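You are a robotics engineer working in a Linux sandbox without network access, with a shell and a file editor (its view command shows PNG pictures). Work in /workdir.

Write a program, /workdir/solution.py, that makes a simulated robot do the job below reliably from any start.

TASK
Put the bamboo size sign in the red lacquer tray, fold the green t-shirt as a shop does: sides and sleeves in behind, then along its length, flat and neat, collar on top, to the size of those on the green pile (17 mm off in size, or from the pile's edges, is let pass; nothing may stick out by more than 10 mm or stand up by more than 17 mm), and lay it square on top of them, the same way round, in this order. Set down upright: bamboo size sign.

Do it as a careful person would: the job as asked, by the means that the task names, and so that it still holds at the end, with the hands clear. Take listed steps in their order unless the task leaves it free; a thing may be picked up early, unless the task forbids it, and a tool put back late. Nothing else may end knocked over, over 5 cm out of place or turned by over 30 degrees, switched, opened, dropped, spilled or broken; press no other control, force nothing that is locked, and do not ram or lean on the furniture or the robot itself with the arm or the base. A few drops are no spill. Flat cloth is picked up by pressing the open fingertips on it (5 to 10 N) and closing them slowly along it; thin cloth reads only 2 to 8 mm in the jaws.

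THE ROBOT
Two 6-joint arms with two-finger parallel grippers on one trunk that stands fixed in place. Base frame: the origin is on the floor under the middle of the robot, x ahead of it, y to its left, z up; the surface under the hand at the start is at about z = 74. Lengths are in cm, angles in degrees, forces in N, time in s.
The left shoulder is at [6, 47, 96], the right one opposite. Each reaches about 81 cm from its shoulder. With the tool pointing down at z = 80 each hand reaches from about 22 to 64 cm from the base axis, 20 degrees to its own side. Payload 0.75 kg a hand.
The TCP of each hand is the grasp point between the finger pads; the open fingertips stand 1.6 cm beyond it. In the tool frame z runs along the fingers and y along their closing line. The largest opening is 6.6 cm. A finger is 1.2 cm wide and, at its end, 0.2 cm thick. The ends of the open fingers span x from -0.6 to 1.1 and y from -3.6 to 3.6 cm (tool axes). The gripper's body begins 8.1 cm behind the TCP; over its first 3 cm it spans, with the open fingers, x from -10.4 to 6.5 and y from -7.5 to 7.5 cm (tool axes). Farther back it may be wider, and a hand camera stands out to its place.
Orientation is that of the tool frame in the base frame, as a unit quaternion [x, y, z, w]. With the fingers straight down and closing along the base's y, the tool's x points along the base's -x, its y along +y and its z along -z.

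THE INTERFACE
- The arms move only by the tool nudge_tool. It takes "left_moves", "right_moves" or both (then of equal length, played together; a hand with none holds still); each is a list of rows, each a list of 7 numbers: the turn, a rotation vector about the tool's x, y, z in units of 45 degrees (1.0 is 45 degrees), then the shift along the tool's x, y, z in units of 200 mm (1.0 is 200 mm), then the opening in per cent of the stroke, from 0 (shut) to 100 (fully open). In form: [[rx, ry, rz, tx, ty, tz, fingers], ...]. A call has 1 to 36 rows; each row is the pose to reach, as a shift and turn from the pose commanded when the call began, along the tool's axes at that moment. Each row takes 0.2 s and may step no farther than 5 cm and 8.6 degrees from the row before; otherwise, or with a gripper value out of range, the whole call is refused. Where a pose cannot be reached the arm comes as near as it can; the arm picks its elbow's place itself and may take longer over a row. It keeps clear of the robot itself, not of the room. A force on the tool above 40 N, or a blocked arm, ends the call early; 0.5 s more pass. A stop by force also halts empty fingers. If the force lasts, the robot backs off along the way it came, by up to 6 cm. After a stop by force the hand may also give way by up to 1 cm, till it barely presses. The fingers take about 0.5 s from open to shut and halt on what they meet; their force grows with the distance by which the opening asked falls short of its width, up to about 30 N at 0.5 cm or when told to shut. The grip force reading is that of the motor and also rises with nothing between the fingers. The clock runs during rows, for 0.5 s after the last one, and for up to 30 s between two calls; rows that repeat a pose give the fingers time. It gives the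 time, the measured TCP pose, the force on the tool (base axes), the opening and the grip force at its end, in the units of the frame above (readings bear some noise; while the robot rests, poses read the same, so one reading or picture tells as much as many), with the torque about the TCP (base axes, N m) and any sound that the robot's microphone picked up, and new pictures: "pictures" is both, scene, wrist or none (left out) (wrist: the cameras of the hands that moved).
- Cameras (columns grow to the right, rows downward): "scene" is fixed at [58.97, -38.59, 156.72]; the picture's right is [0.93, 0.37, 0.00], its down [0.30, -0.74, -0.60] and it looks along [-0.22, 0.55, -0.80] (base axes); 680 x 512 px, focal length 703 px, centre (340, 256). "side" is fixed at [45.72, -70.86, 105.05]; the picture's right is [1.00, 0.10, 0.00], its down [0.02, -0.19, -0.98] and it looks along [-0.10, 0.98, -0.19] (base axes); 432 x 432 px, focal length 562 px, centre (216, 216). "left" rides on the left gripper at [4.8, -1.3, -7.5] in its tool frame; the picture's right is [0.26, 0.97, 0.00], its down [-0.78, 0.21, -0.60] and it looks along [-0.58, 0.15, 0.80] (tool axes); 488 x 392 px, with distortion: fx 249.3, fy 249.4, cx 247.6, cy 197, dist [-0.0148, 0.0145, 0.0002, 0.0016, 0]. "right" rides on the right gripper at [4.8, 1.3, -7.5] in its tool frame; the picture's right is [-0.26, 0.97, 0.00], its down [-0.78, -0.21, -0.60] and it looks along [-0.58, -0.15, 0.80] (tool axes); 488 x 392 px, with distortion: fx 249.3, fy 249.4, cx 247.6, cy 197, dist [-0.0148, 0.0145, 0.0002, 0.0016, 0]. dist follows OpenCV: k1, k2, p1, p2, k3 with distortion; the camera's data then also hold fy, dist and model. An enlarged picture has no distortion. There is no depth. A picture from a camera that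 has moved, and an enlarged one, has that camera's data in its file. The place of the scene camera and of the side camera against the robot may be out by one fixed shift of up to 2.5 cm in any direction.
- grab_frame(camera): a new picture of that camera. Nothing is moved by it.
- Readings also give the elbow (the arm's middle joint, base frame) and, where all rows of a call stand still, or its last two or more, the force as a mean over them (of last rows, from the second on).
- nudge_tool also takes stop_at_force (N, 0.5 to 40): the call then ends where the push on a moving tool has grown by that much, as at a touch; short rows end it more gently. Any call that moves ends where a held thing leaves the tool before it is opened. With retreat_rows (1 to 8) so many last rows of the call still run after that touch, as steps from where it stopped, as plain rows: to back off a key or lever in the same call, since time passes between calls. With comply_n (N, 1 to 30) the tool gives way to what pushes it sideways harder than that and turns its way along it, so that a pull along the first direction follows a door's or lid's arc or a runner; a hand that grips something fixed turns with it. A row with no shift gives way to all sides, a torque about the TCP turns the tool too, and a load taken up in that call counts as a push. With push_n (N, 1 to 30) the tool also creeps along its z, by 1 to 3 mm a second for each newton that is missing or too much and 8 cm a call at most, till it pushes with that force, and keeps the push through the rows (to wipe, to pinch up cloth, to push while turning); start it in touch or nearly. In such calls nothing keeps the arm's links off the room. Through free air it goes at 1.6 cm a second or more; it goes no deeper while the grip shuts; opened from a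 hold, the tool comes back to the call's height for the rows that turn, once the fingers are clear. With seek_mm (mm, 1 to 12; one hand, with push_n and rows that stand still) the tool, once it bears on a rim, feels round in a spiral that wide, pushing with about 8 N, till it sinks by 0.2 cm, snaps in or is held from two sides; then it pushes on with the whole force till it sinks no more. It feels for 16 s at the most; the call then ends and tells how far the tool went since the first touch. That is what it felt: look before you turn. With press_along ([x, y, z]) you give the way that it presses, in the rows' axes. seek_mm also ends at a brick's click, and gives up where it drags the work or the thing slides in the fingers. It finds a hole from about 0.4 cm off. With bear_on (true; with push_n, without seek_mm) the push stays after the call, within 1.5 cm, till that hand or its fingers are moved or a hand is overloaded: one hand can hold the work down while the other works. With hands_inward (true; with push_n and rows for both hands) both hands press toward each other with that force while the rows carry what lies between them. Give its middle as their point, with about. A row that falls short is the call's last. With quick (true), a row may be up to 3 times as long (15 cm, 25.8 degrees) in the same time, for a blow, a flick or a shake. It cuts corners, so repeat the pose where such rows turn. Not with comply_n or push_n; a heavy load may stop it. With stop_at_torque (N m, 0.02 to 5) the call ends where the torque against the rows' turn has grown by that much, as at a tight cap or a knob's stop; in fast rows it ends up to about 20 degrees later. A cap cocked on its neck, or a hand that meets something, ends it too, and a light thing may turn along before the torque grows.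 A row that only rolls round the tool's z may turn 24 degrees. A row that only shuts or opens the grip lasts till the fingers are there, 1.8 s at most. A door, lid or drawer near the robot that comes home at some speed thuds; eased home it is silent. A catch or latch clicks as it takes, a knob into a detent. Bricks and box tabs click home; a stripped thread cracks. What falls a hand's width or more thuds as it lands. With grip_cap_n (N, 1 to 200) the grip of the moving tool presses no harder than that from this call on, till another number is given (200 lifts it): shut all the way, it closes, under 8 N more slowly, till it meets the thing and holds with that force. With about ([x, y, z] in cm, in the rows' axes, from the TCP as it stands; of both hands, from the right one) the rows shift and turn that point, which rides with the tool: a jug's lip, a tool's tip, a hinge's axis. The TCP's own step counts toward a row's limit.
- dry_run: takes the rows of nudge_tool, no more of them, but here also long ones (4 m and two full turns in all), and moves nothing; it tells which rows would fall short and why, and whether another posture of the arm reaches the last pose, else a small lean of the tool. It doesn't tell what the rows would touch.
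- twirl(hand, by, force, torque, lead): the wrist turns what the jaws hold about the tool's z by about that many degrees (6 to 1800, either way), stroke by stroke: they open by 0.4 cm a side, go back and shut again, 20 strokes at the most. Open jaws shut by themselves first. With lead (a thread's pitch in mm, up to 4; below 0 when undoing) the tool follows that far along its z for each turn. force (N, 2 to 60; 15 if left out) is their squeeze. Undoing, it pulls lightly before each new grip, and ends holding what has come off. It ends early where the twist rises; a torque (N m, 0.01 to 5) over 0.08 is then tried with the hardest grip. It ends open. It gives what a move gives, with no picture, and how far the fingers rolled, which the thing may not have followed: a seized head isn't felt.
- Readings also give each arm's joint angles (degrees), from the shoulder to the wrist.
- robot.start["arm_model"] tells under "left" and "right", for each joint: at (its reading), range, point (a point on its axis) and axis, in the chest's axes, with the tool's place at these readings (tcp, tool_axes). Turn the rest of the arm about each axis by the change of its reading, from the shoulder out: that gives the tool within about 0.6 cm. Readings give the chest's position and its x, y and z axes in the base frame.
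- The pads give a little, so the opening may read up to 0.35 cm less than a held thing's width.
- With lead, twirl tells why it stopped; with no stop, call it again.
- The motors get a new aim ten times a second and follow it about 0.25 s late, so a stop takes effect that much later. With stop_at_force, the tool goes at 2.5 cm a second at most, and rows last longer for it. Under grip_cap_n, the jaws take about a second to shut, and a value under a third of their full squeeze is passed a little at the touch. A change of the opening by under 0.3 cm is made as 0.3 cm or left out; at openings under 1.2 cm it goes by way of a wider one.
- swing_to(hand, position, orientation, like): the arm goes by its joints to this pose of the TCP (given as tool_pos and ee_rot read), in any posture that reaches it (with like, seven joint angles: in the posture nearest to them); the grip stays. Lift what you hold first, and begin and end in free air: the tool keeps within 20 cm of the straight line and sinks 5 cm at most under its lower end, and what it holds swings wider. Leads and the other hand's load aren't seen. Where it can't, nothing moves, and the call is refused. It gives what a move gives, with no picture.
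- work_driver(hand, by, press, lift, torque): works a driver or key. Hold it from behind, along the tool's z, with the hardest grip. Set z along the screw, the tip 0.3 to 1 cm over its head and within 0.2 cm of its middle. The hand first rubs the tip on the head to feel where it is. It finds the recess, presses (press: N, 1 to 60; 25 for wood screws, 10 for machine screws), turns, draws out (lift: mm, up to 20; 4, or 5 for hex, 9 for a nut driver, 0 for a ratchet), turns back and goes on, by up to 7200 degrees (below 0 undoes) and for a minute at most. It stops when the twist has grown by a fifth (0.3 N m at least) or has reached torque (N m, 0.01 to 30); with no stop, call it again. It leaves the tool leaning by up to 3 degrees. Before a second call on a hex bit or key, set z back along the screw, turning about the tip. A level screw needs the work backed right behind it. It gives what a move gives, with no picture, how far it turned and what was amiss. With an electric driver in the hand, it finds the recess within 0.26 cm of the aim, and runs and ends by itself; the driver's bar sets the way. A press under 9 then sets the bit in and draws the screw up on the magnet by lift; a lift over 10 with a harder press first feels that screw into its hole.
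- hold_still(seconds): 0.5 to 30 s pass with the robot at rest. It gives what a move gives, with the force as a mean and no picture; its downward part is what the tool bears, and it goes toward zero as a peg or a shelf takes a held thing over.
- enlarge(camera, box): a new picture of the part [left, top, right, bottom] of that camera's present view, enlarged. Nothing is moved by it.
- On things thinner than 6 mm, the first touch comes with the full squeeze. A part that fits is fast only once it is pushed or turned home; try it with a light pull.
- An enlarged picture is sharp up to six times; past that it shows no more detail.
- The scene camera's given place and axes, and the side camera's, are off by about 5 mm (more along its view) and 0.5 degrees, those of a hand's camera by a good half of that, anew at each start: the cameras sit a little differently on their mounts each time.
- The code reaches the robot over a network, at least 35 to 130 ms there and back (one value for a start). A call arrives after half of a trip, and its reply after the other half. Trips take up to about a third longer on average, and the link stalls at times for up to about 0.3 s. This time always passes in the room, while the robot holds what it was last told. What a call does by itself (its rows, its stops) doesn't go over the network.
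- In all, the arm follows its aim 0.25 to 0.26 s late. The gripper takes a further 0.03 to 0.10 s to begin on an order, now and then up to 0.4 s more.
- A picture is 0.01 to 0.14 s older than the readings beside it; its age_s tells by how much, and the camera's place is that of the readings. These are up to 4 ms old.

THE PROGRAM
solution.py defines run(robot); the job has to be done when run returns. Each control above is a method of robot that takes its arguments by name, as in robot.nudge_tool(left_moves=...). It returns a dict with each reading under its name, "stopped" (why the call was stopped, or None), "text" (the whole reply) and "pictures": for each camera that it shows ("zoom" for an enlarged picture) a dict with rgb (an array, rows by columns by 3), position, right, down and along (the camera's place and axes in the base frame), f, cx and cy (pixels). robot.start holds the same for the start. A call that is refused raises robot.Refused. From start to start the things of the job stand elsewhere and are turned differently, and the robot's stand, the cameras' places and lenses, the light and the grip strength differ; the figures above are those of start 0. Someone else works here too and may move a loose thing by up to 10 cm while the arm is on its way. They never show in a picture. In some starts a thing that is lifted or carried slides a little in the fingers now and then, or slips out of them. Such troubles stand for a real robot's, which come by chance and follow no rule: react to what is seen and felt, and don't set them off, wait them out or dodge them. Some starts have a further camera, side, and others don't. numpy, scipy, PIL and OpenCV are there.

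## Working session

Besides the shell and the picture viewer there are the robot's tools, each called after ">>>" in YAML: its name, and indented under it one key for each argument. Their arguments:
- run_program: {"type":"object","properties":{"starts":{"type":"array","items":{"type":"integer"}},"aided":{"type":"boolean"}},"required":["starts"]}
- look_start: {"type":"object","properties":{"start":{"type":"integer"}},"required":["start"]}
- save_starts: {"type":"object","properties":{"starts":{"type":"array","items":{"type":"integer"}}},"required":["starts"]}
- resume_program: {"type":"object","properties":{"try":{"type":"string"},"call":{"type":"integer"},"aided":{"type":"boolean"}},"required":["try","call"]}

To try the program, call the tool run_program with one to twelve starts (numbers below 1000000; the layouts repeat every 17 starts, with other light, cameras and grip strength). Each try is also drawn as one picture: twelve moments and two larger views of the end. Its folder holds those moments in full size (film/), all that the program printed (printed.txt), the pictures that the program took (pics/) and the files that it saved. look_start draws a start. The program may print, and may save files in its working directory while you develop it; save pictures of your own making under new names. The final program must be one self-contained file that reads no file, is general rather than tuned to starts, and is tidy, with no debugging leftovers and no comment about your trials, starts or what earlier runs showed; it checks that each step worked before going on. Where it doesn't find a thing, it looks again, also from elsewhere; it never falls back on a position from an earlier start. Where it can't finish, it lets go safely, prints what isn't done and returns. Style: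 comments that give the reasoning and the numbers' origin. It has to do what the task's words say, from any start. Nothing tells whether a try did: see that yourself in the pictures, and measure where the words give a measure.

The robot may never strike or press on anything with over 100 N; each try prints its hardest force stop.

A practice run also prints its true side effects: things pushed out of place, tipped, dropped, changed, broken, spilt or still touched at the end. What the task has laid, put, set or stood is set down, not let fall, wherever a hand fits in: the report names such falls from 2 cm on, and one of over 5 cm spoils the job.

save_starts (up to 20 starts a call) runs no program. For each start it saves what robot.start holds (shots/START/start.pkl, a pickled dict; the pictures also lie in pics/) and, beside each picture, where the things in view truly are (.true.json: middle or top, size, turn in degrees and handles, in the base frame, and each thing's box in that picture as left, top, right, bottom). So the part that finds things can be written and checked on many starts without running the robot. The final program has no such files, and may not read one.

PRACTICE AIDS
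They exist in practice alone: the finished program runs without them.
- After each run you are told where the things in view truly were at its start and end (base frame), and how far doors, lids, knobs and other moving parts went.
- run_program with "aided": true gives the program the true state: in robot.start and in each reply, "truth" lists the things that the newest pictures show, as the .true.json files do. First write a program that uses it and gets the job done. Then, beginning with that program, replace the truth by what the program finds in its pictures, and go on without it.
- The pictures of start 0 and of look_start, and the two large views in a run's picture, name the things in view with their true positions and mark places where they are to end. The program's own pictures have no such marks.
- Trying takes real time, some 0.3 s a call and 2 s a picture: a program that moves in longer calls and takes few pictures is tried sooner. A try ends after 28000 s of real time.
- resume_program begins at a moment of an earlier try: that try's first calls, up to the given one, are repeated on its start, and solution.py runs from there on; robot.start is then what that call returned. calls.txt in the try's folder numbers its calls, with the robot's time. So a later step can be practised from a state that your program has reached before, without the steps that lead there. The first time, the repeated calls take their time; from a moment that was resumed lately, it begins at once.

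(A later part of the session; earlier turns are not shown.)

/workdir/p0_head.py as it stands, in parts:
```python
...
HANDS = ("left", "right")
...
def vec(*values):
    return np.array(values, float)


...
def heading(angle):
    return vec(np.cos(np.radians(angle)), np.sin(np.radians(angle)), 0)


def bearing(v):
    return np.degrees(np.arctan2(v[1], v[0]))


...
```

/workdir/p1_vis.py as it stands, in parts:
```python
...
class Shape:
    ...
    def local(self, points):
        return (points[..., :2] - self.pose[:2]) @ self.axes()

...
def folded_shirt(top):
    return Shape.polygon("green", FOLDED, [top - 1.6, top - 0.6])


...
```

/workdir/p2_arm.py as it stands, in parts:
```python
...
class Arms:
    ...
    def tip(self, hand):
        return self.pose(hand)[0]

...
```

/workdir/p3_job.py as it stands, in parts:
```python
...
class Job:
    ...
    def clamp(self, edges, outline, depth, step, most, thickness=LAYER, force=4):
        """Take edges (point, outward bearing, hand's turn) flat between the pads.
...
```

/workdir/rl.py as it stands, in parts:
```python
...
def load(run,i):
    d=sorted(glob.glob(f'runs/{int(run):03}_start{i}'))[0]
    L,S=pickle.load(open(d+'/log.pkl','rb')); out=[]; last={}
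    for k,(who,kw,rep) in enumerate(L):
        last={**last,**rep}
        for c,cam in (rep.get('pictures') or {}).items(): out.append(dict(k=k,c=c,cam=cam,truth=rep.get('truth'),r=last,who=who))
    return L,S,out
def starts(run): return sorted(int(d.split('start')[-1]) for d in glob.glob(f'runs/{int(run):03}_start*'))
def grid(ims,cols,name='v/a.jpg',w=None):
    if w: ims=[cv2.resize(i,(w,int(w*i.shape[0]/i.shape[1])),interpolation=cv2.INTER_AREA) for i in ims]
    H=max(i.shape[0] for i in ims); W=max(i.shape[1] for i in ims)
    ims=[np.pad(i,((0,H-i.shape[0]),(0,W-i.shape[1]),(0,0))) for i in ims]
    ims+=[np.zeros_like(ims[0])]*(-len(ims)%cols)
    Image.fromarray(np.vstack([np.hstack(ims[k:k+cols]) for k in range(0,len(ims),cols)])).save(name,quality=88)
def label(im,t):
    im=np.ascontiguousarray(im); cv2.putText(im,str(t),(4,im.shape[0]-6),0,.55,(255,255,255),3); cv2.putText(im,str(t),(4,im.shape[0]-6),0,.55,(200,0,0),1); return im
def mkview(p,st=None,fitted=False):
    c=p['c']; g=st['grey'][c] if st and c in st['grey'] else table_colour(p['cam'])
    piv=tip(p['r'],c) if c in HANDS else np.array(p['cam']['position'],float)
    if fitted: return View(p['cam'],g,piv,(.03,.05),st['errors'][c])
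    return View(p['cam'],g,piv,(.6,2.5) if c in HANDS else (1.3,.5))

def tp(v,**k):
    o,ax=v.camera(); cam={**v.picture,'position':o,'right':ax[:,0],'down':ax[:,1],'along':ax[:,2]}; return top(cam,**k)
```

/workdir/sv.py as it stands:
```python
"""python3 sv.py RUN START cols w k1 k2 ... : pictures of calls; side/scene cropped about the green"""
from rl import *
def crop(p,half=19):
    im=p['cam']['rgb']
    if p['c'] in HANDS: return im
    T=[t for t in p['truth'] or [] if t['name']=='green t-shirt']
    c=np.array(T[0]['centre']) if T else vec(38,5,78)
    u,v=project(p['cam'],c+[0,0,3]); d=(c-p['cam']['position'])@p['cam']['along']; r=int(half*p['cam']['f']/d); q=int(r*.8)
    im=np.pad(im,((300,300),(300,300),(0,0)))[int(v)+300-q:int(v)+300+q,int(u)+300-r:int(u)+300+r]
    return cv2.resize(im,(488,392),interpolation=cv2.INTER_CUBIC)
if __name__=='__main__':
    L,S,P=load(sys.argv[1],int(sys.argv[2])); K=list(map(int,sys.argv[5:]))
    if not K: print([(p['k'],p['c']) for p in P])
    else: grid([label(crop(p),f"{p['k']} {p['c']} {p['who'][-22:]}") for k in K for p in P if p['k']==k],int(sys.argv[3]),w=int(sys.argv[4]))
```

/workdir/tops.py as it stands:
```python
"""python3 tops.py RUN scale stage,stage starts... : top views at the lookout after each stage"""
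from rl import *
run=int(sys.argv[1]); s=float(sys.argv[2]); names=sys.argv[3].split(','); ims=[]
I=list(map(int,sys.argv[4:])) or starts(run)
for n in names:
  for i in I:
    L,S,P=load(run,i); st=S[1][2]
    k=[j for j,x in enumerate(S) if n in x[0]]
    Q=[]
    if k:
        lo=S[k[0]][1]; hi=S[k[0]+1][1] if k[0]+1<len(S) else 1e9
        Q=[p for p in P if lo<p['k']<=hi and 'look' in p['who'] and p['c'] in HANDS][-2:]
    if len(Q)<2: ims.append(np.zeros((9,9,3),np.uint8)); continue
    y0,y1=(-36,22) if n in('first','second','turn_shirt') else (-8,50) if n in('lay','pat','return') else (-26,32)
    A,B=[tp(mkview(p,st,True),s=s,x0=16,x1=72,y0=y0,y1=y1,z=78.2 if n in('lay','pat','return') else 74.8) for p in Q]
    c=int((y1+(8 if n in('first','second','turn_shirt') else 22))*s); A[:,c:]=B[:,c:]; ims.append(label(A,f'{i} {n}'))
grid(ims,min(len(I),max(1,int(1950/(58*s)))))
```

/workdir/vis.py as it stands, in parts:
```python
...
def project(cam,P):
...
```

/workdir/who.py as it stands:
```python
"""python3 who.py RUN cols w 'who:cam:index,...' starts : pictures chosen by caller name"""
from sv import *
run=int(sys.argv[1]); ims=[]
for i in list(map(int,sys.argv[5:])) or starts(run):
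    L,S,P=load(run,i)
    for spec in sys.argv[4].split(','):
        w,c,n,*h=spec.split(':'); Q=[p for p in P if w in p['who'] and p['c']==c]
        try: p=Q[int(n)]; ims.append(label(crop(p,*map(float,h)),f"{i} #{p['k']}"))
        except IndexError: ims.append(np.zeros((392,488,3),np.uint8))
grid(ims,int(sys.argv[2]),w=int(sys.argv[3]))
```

View /workdir/v/a.jpg

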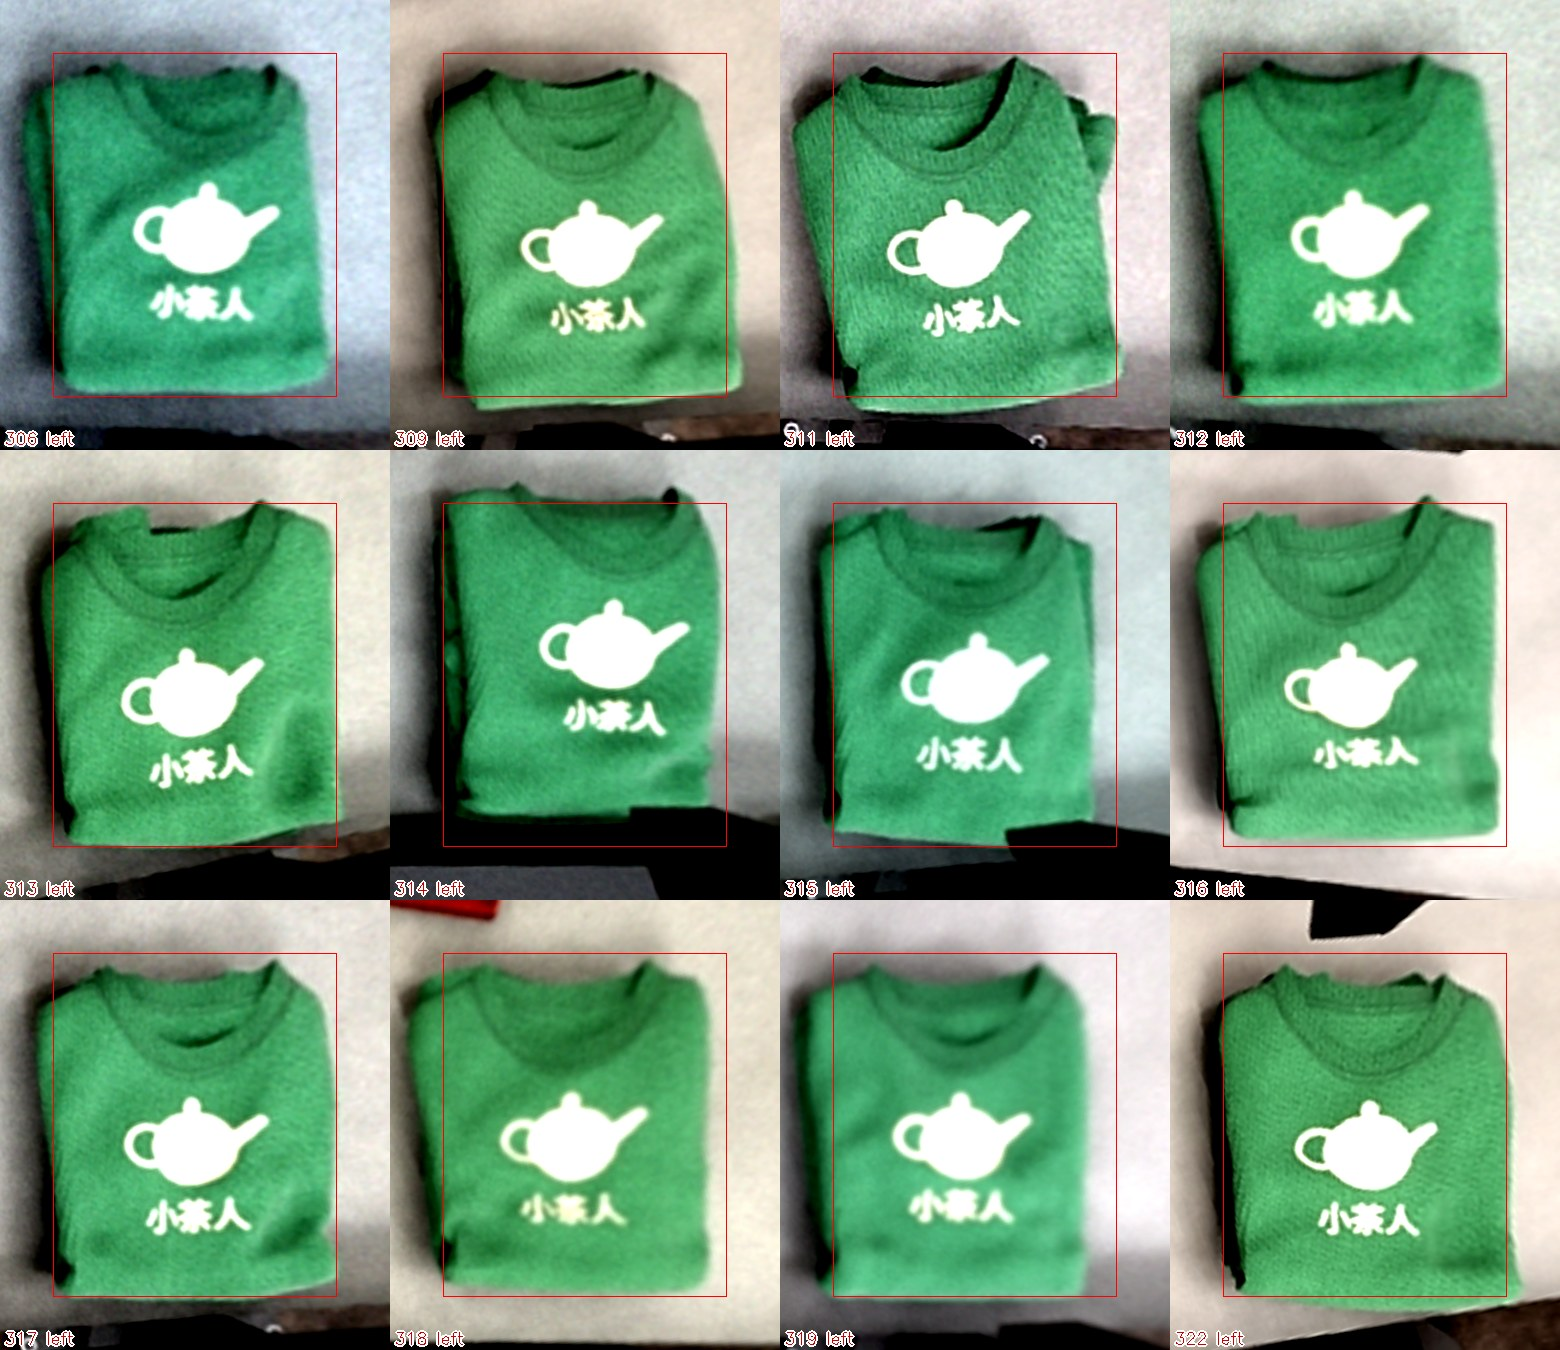

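```bash
cd /workdir && python3 who.py 018 4 440 'lay_on_pile.view:scene:0:19' && python3 - <<'E'
from rl import *
for run in (16,17,18):
    o=[]
    for i in starts(run):
        L,S,P=load(run,i); K={s[0]:s for s in S}
        if 'lay_on_pile' not in K: continue
        t=[t for p in P if p['k']<=K['lay_on_pile'][1] for t in p['truth'] or [] if t['name']=='green t-shirt'][-1]
        c=np.array(t['corners']); k=np.argsort(c[:,0]); cr=c[k[2:]].mean(0); ax=bearing(cr-c[k[:2]].mean(0)); n=np.array(t['neck']); h=np.array(t['own_corners'][:2])
        o.append('%d: %.1f hem %.1f'%(i,(cr-n)@heading(ax),(h.mean(0)-n)@heading(ax)))
    print(run,' | '.join(o))
E
```

```text
16 100: 20.3 hem -0.5 | 102: 20.7 hem 1.2 | 103: 21.3 hem 2.4 | 104: 20.4 hem 1.5 | 105: 20.8 hem 2.4 | 106: 20.6 hem 0.5 | 107: 20.8 hem 1.6 | 108: 20.6 hem 1.2 | 109: 20.8 hem 1.1 | 110: 20.5 hem 1.5 | 112: 20.6 hem 1.6
17 200: 19.5 hem -1.3 | 201: 19.4 hem -1.8 | 202: 19.0 hem -1.3 | 203: 18.6 hem -1.7 | 204: 19.8 hem -1.2 | 205: 20.4 hem -0.1 | 206: 19.9 hem -0.7 | 208: 19.6 hem -1.3 | 214: 19.1 hem -1.6 | 216: 19.2 hem -1.3
18 306: 19.8 hem -1.3 | 309: 19.9 hem -1.3 | 311: 19.5 hem -1.1 | 312: 20.2 hem -0.2 | 313: 18.8 hem -2.5 | 314: 20.6 hem -0.1 | 315: 19.2 hem -1.5 | 316: 19.6 hem -1.4 | 317: 19.3 hem -1.8 | 318: 19.6 hem -1.8 | 319: 19.8 hem -0.5 | 322: 19.9 hem -1.2
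```

View /workdir/v/a.jpg

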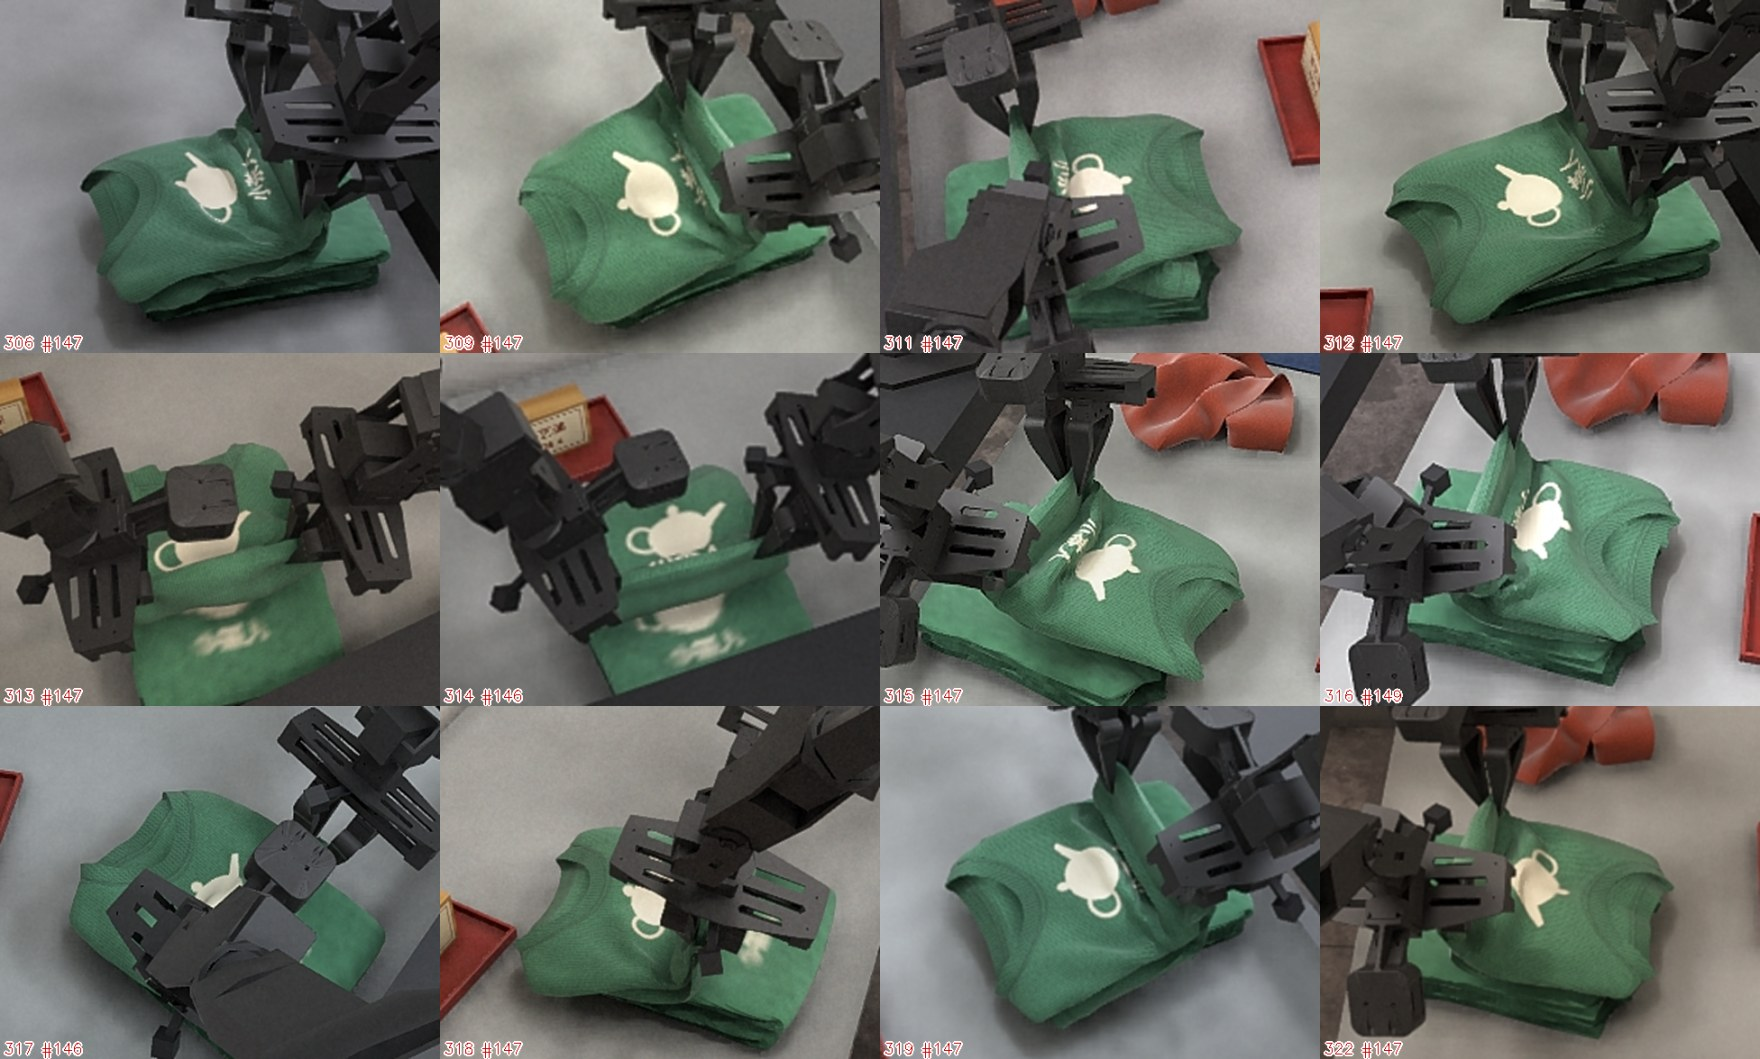

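```bash
cd /workdir && cat > t28.py <<'E'
from rl import *
import re,json
run=int(sys.argv[1])
for i in starts(run):
    L,S,P=load(run,i); K={s[0]:s for s in S}
    if 'fetch_pile' not in K: continue
    def T(k): return [t for p in P if p['k']<=k for t in p['truth'] or [] if t['name']=='green t-shirt'][-1]
    txt=open(f'runs/{run:03}_start{i}/log.txt').read(); m=re.findall(r'# collar ([\d.]+) (\[.*?\]) ([\d.]+) (\[.*?\]) (\[.*?\])',txt)[0]; c=json.loads(m[1]); e=(np.array(json.loads(m[3]))+json.loads(m[4]))/2
    q=[q for q in P if 'fold_in_half.view' in q['who']][0]; n=np.array(T(q['k']+2)['neck'])
    s=json.loads(re.findall(r'# strip (\[.*?\])',txt)[0]); t0=T(K['turn_strip'][1]); fr=folded_shirt(76); fr.pose=vec(*s); b=fr.local(np.array(t0['neck']))-(43.8,0)
    r=[l[2] for l in L if l[0].endswith('fold_in_half.let_go')][0]; h=(tip(r,'left')+tip(r,'right'))/2
    t=T(K['fetch_pile'][1]); hem=np.array(t['own_corners'][:2]); C=np.array(t['corners']); k=np.argsort(C[:,0])
    r=[l[2] for l in L if l[0].endswith('fold_in_half.clamp.shut')][-1]; g=(tip(r,'left')+tip(r,'right'))/2; h0=np.array(T(K['fold_in_half'][1])['own_corners'][:2])
    print(i,'template bias',b.round(1),'fit',np.round(c[:2],1),'neck',n[:2],'err',e[:2].round(1),'| grip-hem',(g[0]-h0[:,0]).round(1),'hand',h.round(1),'hem',hem[:,0],'neck',t['neck'][:2],'crease %.1f'%C[k[2:],0].mean())
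E
python3 t28.py 18; python3 t28.py 17 | head -4; python3 tops.py 018 9 half
```

```text
306 template bias [-0.9  0.8] fit [27.3 -0.5] neck [27.7 -0.6] err [-0.  -0.1] | grip-hem [-1.3 -2. ] hand [31.6 -0.4 76.9] hem [26.9 25.8] neck [27.7, -0.6] crease 47.5
309 template bias [-1.2  0.2] fit [26.3 -1.8] neck [27.2 -1.4] err [-0.1 -0. ] | grip-hem [-1.7 -1. ] hand [30.7 -1.7 76.9] hem [25.9 25.9] neck [27.2, -1.4] crease 47.0
311 template bias [-1.2  0. ] fit [26.  0.] neck [27.5  0.7] err [-0.3  0.3] | grip-hem [-1.8 -1.7] hand [30.7 -0.3 77. ] hem [26.7 26. ] neck [27.5, 0.7] crease 47.0
312 template bias [-1.1  0.4] fit [26.8 -2. ] neck [27.5 -1.4] err [-0.2  0.1] | grip-hem [-1.1 -1.7] hand [31.4 -2.1 76.8] hem [27.4 27. ] neck [27.5, -1.4] crease 47.7
313 template bias [-0.9 -0.4] fit [26.3 -2.4] neck [28.  -1.4] err [0.1 0.1] | grip-hem [-1.7 -1.1] hand [30.5 -2.1 76.9] hem [25.2 25.9] neck [28.0, -1.4] crease 46.9
314 template bias [-1.1  2.3] fit [26.1 -0.9] neck [26.8 -2.2] err [ 0.1 -0.2] | grip-hem [-1.8 -2.7] hand [30.4 -0.7 76.8] hem [27.1 26.2] neck [26.8, -2.2] crease 47.3
315 template bias [-0.8  1.1] fit [26.8  0.8] neck [27.7  0.8] err [-0.1 -0.2] | grip-hem [-2.4 -1.8] hand [31.2  0.9 77. ] hem [25.2 27.2] neck [27.7, 0.8] crease 46.9
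316 template bias [-0.9  0. ] fit [26.5 -0.8] neck [28.  -0.2] err [-0.  -0.1] | grip-hem [-2.7 -1.3] hand [30.7 -0.4 76.8] hem [26.  27.2] neck [28.0, -0.2] crease 47.7
317 template bias [-1.6  0.4] fit [25.5 -0.4] neck [27.5 -0.1] err [-0. -0.] | grip-hem [-1.6 -2.2] hand [29.8 -0.4 76.8] hem [26.1 25.4] neck [27.5, -0.1] crease 46.8
318 template bias [-1.2  0.4] fit [27.3 -0.9] neck [28.5 -0.7] err [-0.2 -0.3] | grip-hem [-2.5 -2. ] hand [32.  -0.3 77. ] hem [26.5 27. ] neck [28.5, -0.7] crease 48.1
319 template bias [-1.2  0.9] fit [26.8  0.5] neck [27.5 -0.5] err [-0.2 -0.3] | grip-hem [-1.5 -1.9] hand [31.2  0.9 76.9] hem [27.  26.9] neck [27.5, -0.5] crease 47.2
322 template bias [-0.7 -0. ] fit [25.2 -2.1] neck [26.8 -0.7] err [-0.1  0.2] | grip-hem [-2.3 -1.6] hand [29.4 -2.2 76.9] hem [25.2 25.7] neck [26.8, -0.7] crease 46.6
200 template bias [-1.5  1. ] fit [26.7  0. ] neck [27.7 -1.1] err [-0.1 -0.4] | grip-hem [-1.  -1.7] hand [30.1  0.5 76.8] hem [26.4 26.3] neck [27.7, -1.1] crease 47.2
201 template bias [-1.2  0.2] fit [26.1 -0.4] neck [27.7 -0.2] err [-0.3 -0. ] | grip-hem [-2.1 -1.9] hand [29.6 -0.4 76.9] hem [26.1 25.9] neck [27.7, -0.2] crease 47.0
202 template bias [-0.9 -0.1] fit [28.8 -1.2] neck [29.9 -0.1] err [-0.4  0.1] | grip-hem [-1.8 -1.4] hand [32.3 -1.2 76.8] hem [28.5 28.6] neck [29.9, -0.1] crease 48.8
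203 template bias [-0.5 -0.2] fit [25.8 -2.1] neck [27.5 -0.7] err [-0.   0.1] | grip-hem [-2.5 -0.7] hand [28.9 -2.  76.9] hem [24.7 27.2] neck [27.5, -0.6] crease 46.2
```

```bash
cd /workdir && cat tops.py ends.py; python3 -c "
from PIL import Image; print(Image.open('/workdir/v/a.jpg').size)"
```

```text
"""python3 tops.py RUN scale stage,stage starts... : top views at the lookout after each stage"""
from rl import *
run=int(sys.argv[1]); s=float(sys.argv[2]); names=sys.argv[3].split(','); ims=[]
I=list(map(int,sys.argv[4:])) or starts(run)
for n in names:
  for i in I:
    L,S,P=load(run,i); st=S[1][2]
    k=[j for j,x in enumerate(S) if n in x[0]]
    Q=[]
    if k:
        lo=S[k[0]][1]; hi=S[k[0]+1][1] if k[0]+1<len(S) else 1e9
        Q=[p for p in P if lo<p['k']<=hi and 'look' in p['who'] and p['c'] in HANDS][-2:]
    if len(Q)<2: ims.append(np.zeros((9,9,3),np.uint8)); continue
    y0,y1=(-36,22) if n in('first','second','turn_shirt') else (-8,50) if n in('lay','pat','return') else (-26,32)
    A,B=[tp(mkview(p,st,True),s=s,x0=16,x1=72,y0=y0,y1=y1,z=78.2 if n in('lay','pat','return') else 74.8) for p in Q]
    c=int((y1+(8 if n in('first','second','turn_shirt') else 22))*s); A[:,c:]=B[:,c:]; ims.append(label(A,f'{i} {n}'))
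grid(ims,min(len(I),max(1,int(1950/(58*s)))))
"""python3 ends.py RUN cols 'who:cam:index,...' [starts] : views rectified in the true pile frame, with its outline"""
from rl import *
run=int(sys.argv[1]); ims=[]; s=float(os.environ.get('S',15)); Z=float(os.environ.get('Z',79.5))
for i in list(map(int,sys.argv[4:])) or starts(run):
    L,S,P=load(run,i); st=S[1][2]
    for spec in sys.argv[3].split(','):
        w,c,n=spec.split(':'); Q=[p for p in P if w in p['who'] and p['c']==c]
        if not Q: continue
        p=Q[int(n)]; pl=[t for q in P if q['k']<=p['k']+3 for t in q['truth'] or [] if t['name']=='folded green t-shirt' and t['centre'][2]>76][-1]
        v=mkview(p,st,'look' in w or c=='scene'); o,ax=v.camera(); cam={**v.picture,'position':o,'right':ax[:,0],'down':ax[:,1],'along':ax[:,2]}
        A,B=np.meshgrid(np.arange(15,-15,-1/s),np.arange(13,-13,-1/s),indexing='ij'); y=pl['yaw']+90
        uv=(project(cam,at(pl['centre'],Z)+A[...,None]*heading(y)+B[...,None]*heading(y+90))-.5).astype(np.float32)
        im=cv2.remap(cam['rgb'],uv[...,0],uv[...,1],cv2.INTER_CUBIC); g=np.median(im[100:-100,100:-100,1]); im=np.clip((im-.45*g)*170/(.55*g),0,255).astype(np.uint8)
        cv2.rectangle(im,(int((13-9.45)*s),int((15-11.45)*s)),(int((13+9.45)*s),int((15+11.45)*s)),(255,0,0),1)
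        ims.append(label(im,f'{i} {c}'))
grid(ims,int(sys.argv[2]))
(1566, 2016)
```

```bash
cd /workdir && grep -n -A26 "def fold_in_half" old/p3_job_016.py | cut -c1-200; grep "^P = " old/p3_job_016.py; grep -A22 "== fold_in_half" runs/016_start103/log.txt | grep "carry\|let_go" | cut -c1-150; python3 who.py 018 6 320 'fold_in_half.clamp.snap:left:0,fold_in_half.clamp.snap:right:0,fold_in_half.snap:scene:0' 311 313 314 316
```

```text
331:    def fold_in_half(self):
332-        """Take the hem through both flaps, and turn the hem half over onto the sleeves."""
333-        outline, _ = self.measure_strip()
334-        strip, depth = self.shirt, P['hem_depth']
335-        ahead = wrap(strip.yaw - 180)
336-        hem = side_of(outline, strip, 180, -7, 7)
337-        edges = {hand: (strip.point(-np.interp(-side * P['end_y'], (-7, 7), hem), -side * P['end_y']), ahead,
338-                        lean(P['end_tilt'], ahead - 90 * side) @ down(ahead + 90 * side)) for hand, side in SIDES.items()}
339-        offsets = self.clamp(edges, [outline, *self.pile], depth, P['hem_step'], P['hem_most'], 2 * LAYER)
340-        self.check_grip(HANDS, 0.15)
341-        # Places are counted from where the neck is to lie.
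342-        neck, end = strip.point(strip.point()[0] - 25.5), P['gap'] + depth
343-        path = ((strip.point()[0] - 27, 5, 2), (35, 16, 15), (28, 19, 12), (21, 20.5, 12), (13.5, 17.5, 10), (7, 12, 8), (end + 1.3, 6.5, 5), (end, P['drop'], 3))
344-        ways = {hand: [(neck + place * heading(ahead) + z * UP + offsets[hand] + side * (P['end_y'] + P['spread']) * heading(ahead + 90),
345-                        lean(angle, ahead) @ edges[hand][2]) for place, z, angle in path] for hand, side in SIDES.items()}
346-        self.carry({hand: way[:-1] for hand, way in ways.items()})
347-        self.carry({hand: way[-1:] for hand, way in ways.items()}, speed=6)
348-        self.let_go({hand: -3 * heading(ahead) + P['wipe_up'] * UP for hand in HANDS})
349-        self.arms.move({hand: [(vec(34, side * 20, TABLE + 24), lean(25, -120 * side) @ down(side * 30))] for hand, side in SIDES.items()}, speed=45, quick=True)
350-        self.shirt.pose = vec(*(neck + 10.5 * heading(ahead))[:2], strip.yaw)
351-        note('packet aim', self.shirt.pose)
352-        self.look()
353-        snap('side')
354-
355-    def measure_packet(self):
356-        """Set the shirt's frame on the middle of the packet; returns its outline and size."""
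357-        packet = self.shirt
P = dict(skew=20, arc=0.6, hem_lean=45, hem_more=1.3, sleeve_more=-1.0, sleeve_z=1.8, hem_z=1.3, drop=3.2, wipe_up=0.8,
[82] attempt.fold_in_half.carry t=116.8 | l [29.8, 4.6, 80.1] F=[1, -1, 2] w=0.27 g=29 | r [29.0, -6.7, 80.5] F=[1, 1, 2] w=0.34 g=32
[83] attempt.fold_in_half.carry t=118.0 | l [28.7, 4.7, 76.8] F=[2, -1, 2] w=0.27 g=29 | r [27.8, -6.5, 77.3] F=[1, 1, 3] w=0.34 g=33
[84] attempt.fold_in_half.let_go t=123.8 | l [28.5, 4.9, 76.5] F=[-1, 2, 2] w=2.37 g=0 | r [27.6, -6.5, 77.1] F=[0, 0, 2] w=2.44 g=0
[86] fold_in_half.let_go.carry t=125.6 | l [24.8, 5.4, 83.1] F=[1, -1, -4] w=2.37 g=0 | r [23.7, -6.9, 84.0] F=[0, -1, -4] w=2.44 g=0
```

View /workdir/v/a.jpg

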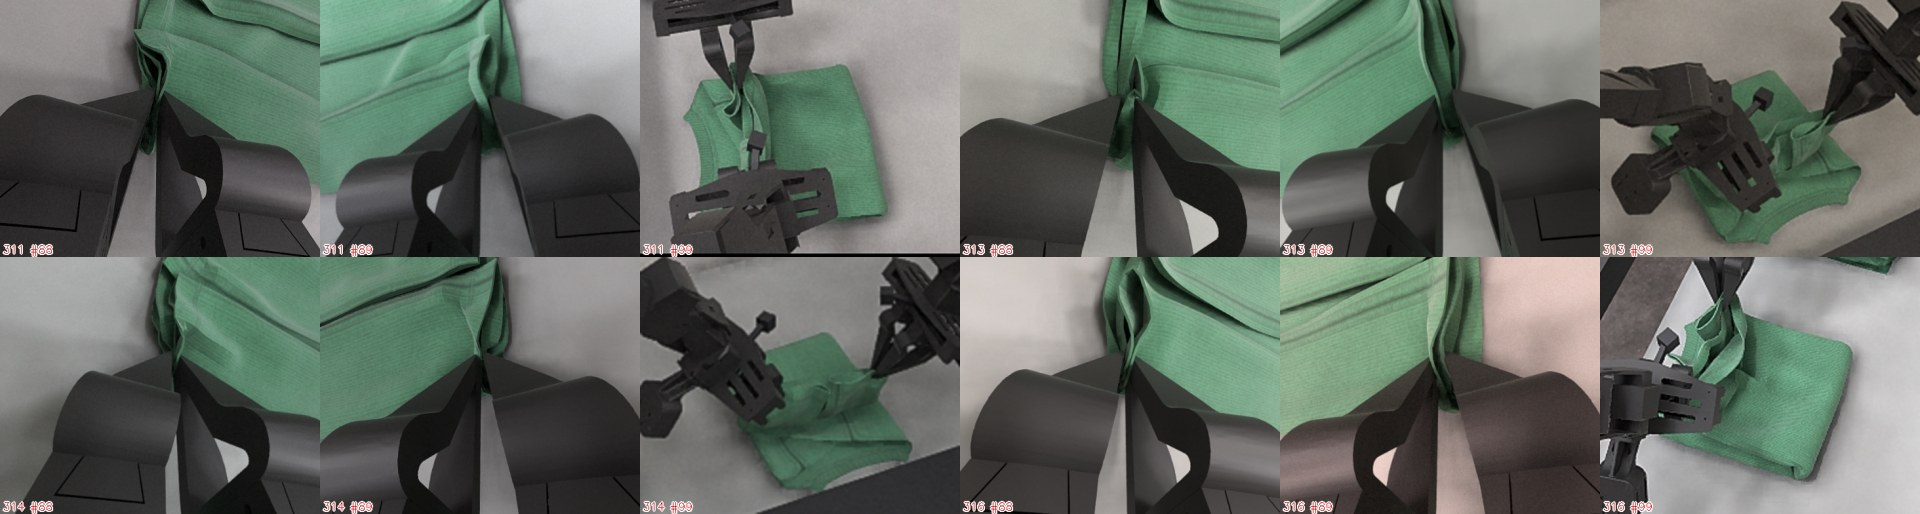

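```bash
cd /workdir && cat > pk.py <<'E'
"""python3 pk.py RUN : strip and packet, rectified and cropped"""
from rl import *
run=int(sys.argv[1]); ims=[]; s=9
for i in list(map(int,sys.argv[2:])) or starts(run):
    L,S,P=load(run,i); st=S[1][2]; K={s[0]:s[1] for s in S}; o=[]
    if 'fetch_pile' not in K: continue
    for k,x0,x1 in ((K['fold_in_half'],14,58),(K['fetch_pile'],22,52)):
        p=[p for p in P if p['k']<=k and 'look' in p['who'] and p['c']=='right'][-1]
        im=tp(mkview(p,st,True),s=s,x0=x0,x1=x1,y0=-16,y1=16,z=75); g=np.median(im[80:-80,100:-100,1]); o.append(np.clip((im-.45*g)*170/(.55*g),0,255).astype(np.uint8))
    ims.append(label(np.vstack(o),i))
grid(ims,6)
E
python3 pk.py 18
```

```text
(no output)
```

View /workdir/v/a.jpg

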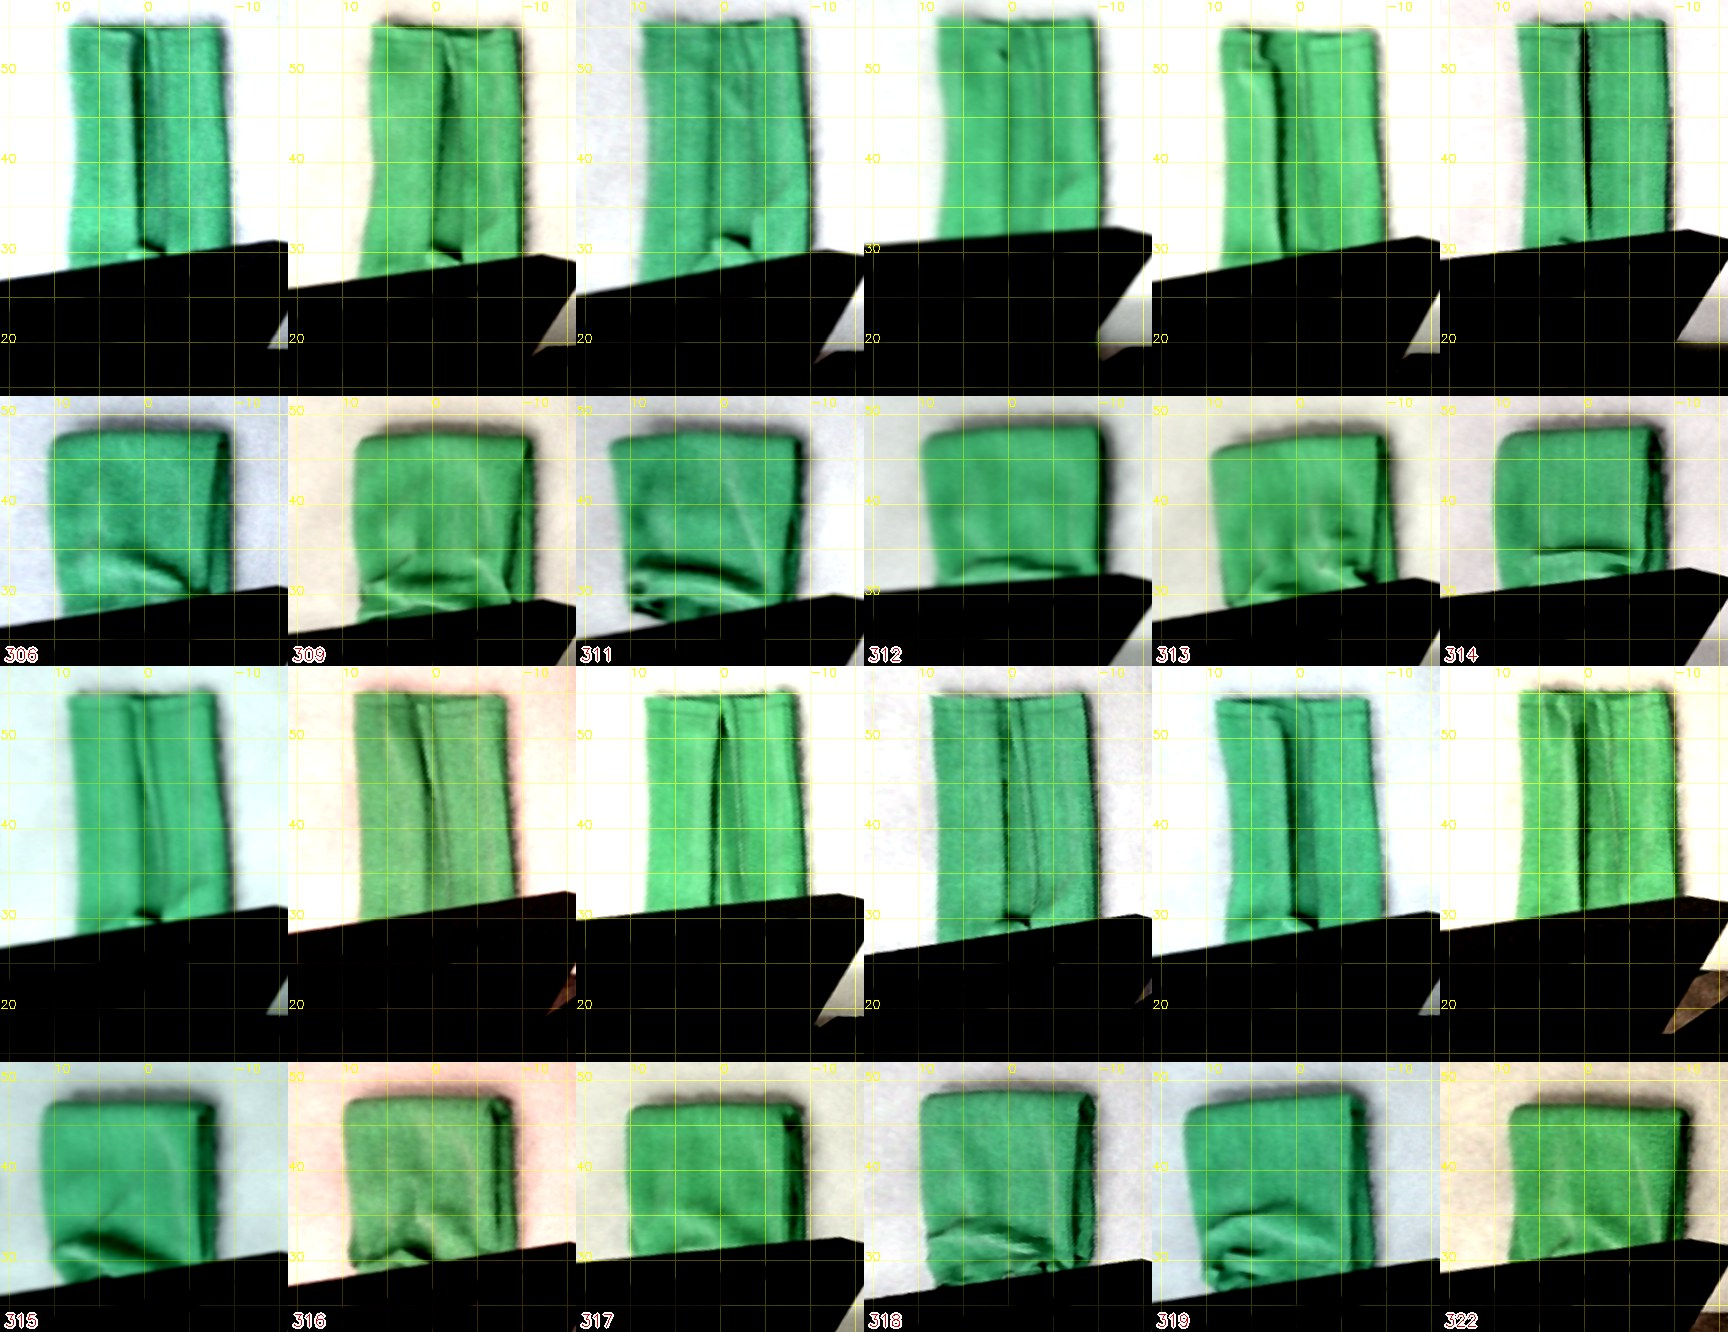

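```bash
cd /workdir && python3 who.py 018 5 380 'fold_in_half.look:scene:0:17,lay_on_pile.snap:scene:0:17,lay_on_pile.snap:scene:1:17,lay_on_pile.snap:scene:3:17,lay_on_pile.look:scene:0:17' 311 315 312
```

```text
(no output)
```

View /workdir/v/a.jpg

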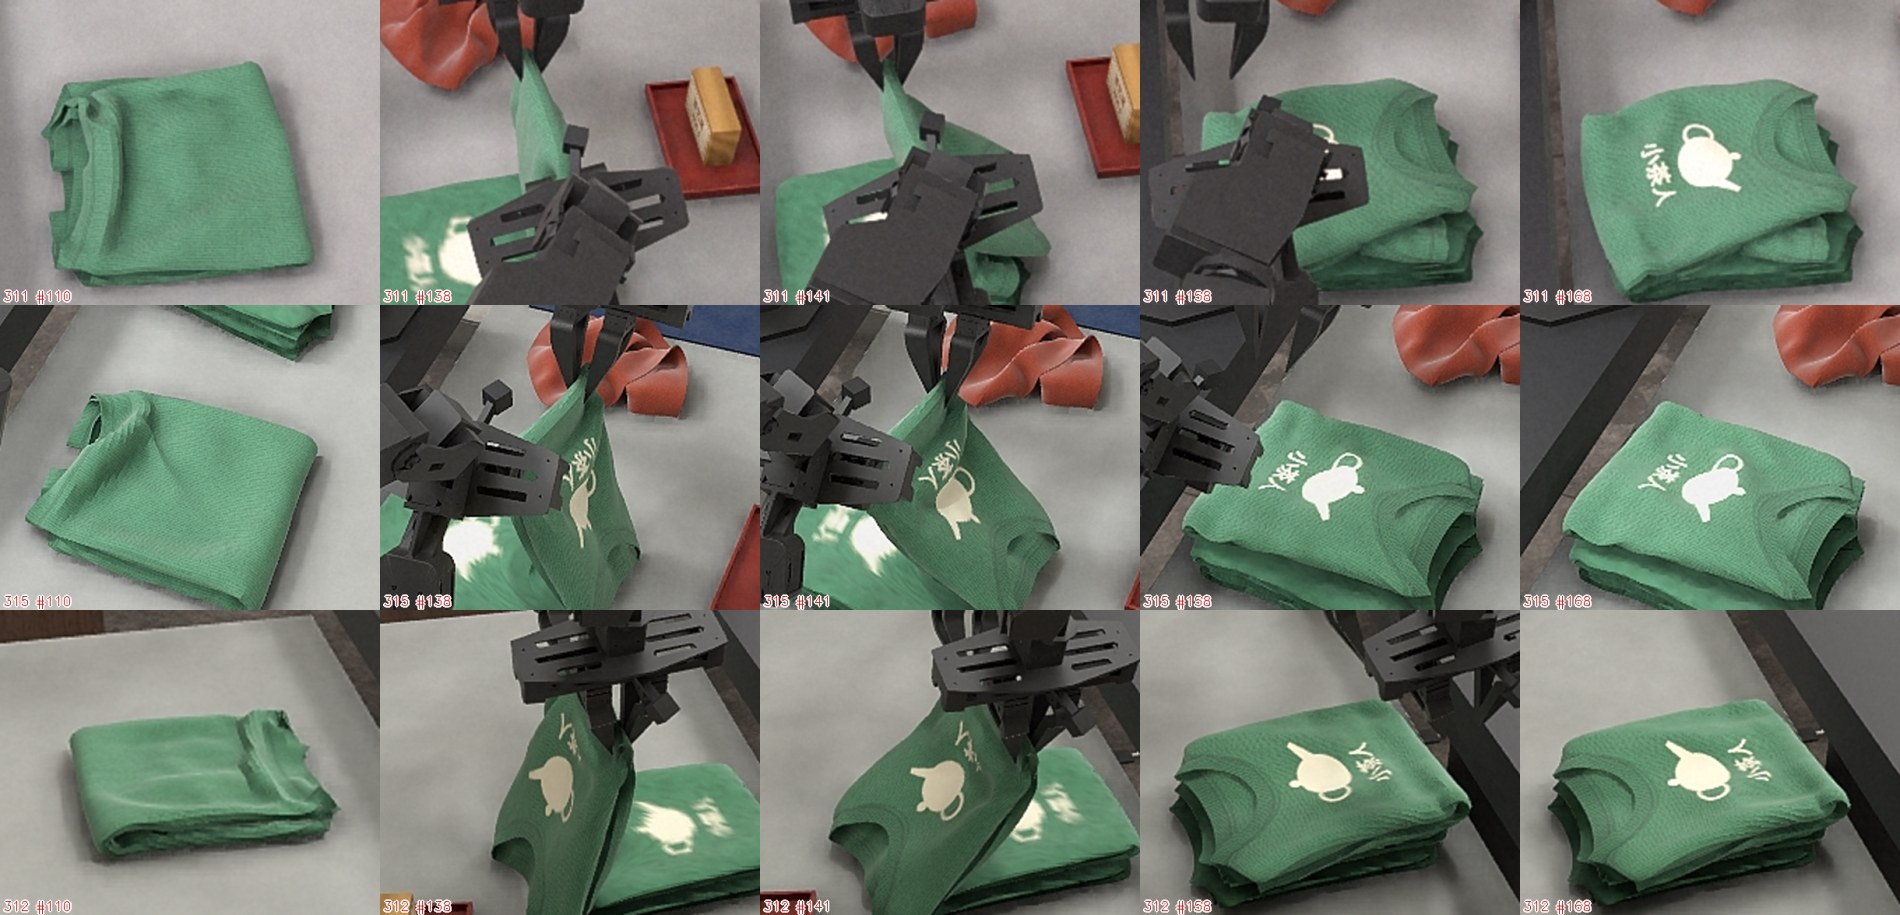

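```bash
cd /workdir && cat > t29.py <<'E'
from rl import *
ims=[]; D={}
for run in (15,16,17,18):
  for i in starts(run):
    try: L,S,P=load(run,i)
    except Exception: continue
    for h in HANDS:
        Q=[q for q in P if q['c']==h and q['r'][h+'_width']<.08 and 'hand_error' in q['who']]
        if Q: D[run,i,h]=[(q['cam'],{k:v for k,v in q['r'].items() if k.startswith(h)}) for q in Q[:2]]
pickle.dump(D,open('shut.pkl','wb')); print(len(D))
for k in [k for k in D if k[0]==18][:8]:
    for cam,r in D[k]:
        h=k[2]; R=Rotation.from_quat(r[h+'_ee_rot']).as_matrix(); t=tip(r,h); im=cam['rgb'].copy()
        for x in (-.6,0,.6): cv2.circle(im,tuple(np.int32(project(cam,t+x*R[:,0]))),1,(255,0,0),-1)
        ims.append(label(np.clip(im[90:250,150:350]*1.6,0,255).astype(np.uint8),k[1]))
    print(k,((cam['position']-t)@R).round(2),round(cam['f'],1),cam['cx'],cam['cy'],r[h+'_width'])
grid(ims,4,w=400)
E
python3 t29.py
```

```text
48
(18, 306, 'left') [ 4.77 -1.34 -9.13] 249.3 247.6 197.0 0.0
(18, 306, 'right') [ 4.84  1.28 -8.9 ] 249.3 247.6 197.0 0.0
(18, 309, 'left') [ 4.79 -1.22 -9.04] 249.3 247.6 197.0 0.0
(18, 309, 'right') [ 4.83  1.24 -8.9 ] 249.3 247.6 197.0 0.0
(18, 311, 'left') [ 4.73 -1.21 -9.03] 249.3 247.6 197.0 0.0
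(18, 311, 'right') [ 4.81  1.26 -8.88] 249.3 247.6 197.0 0.0
(18, 312, 'left') [ 4.87 -1.2  -9.1 ] 249.3 247.6 197.0 0.0
(18, 312, 'right') [ 4.75  1.24 -8.84] 249.3 247.6 197.0 0.0
```

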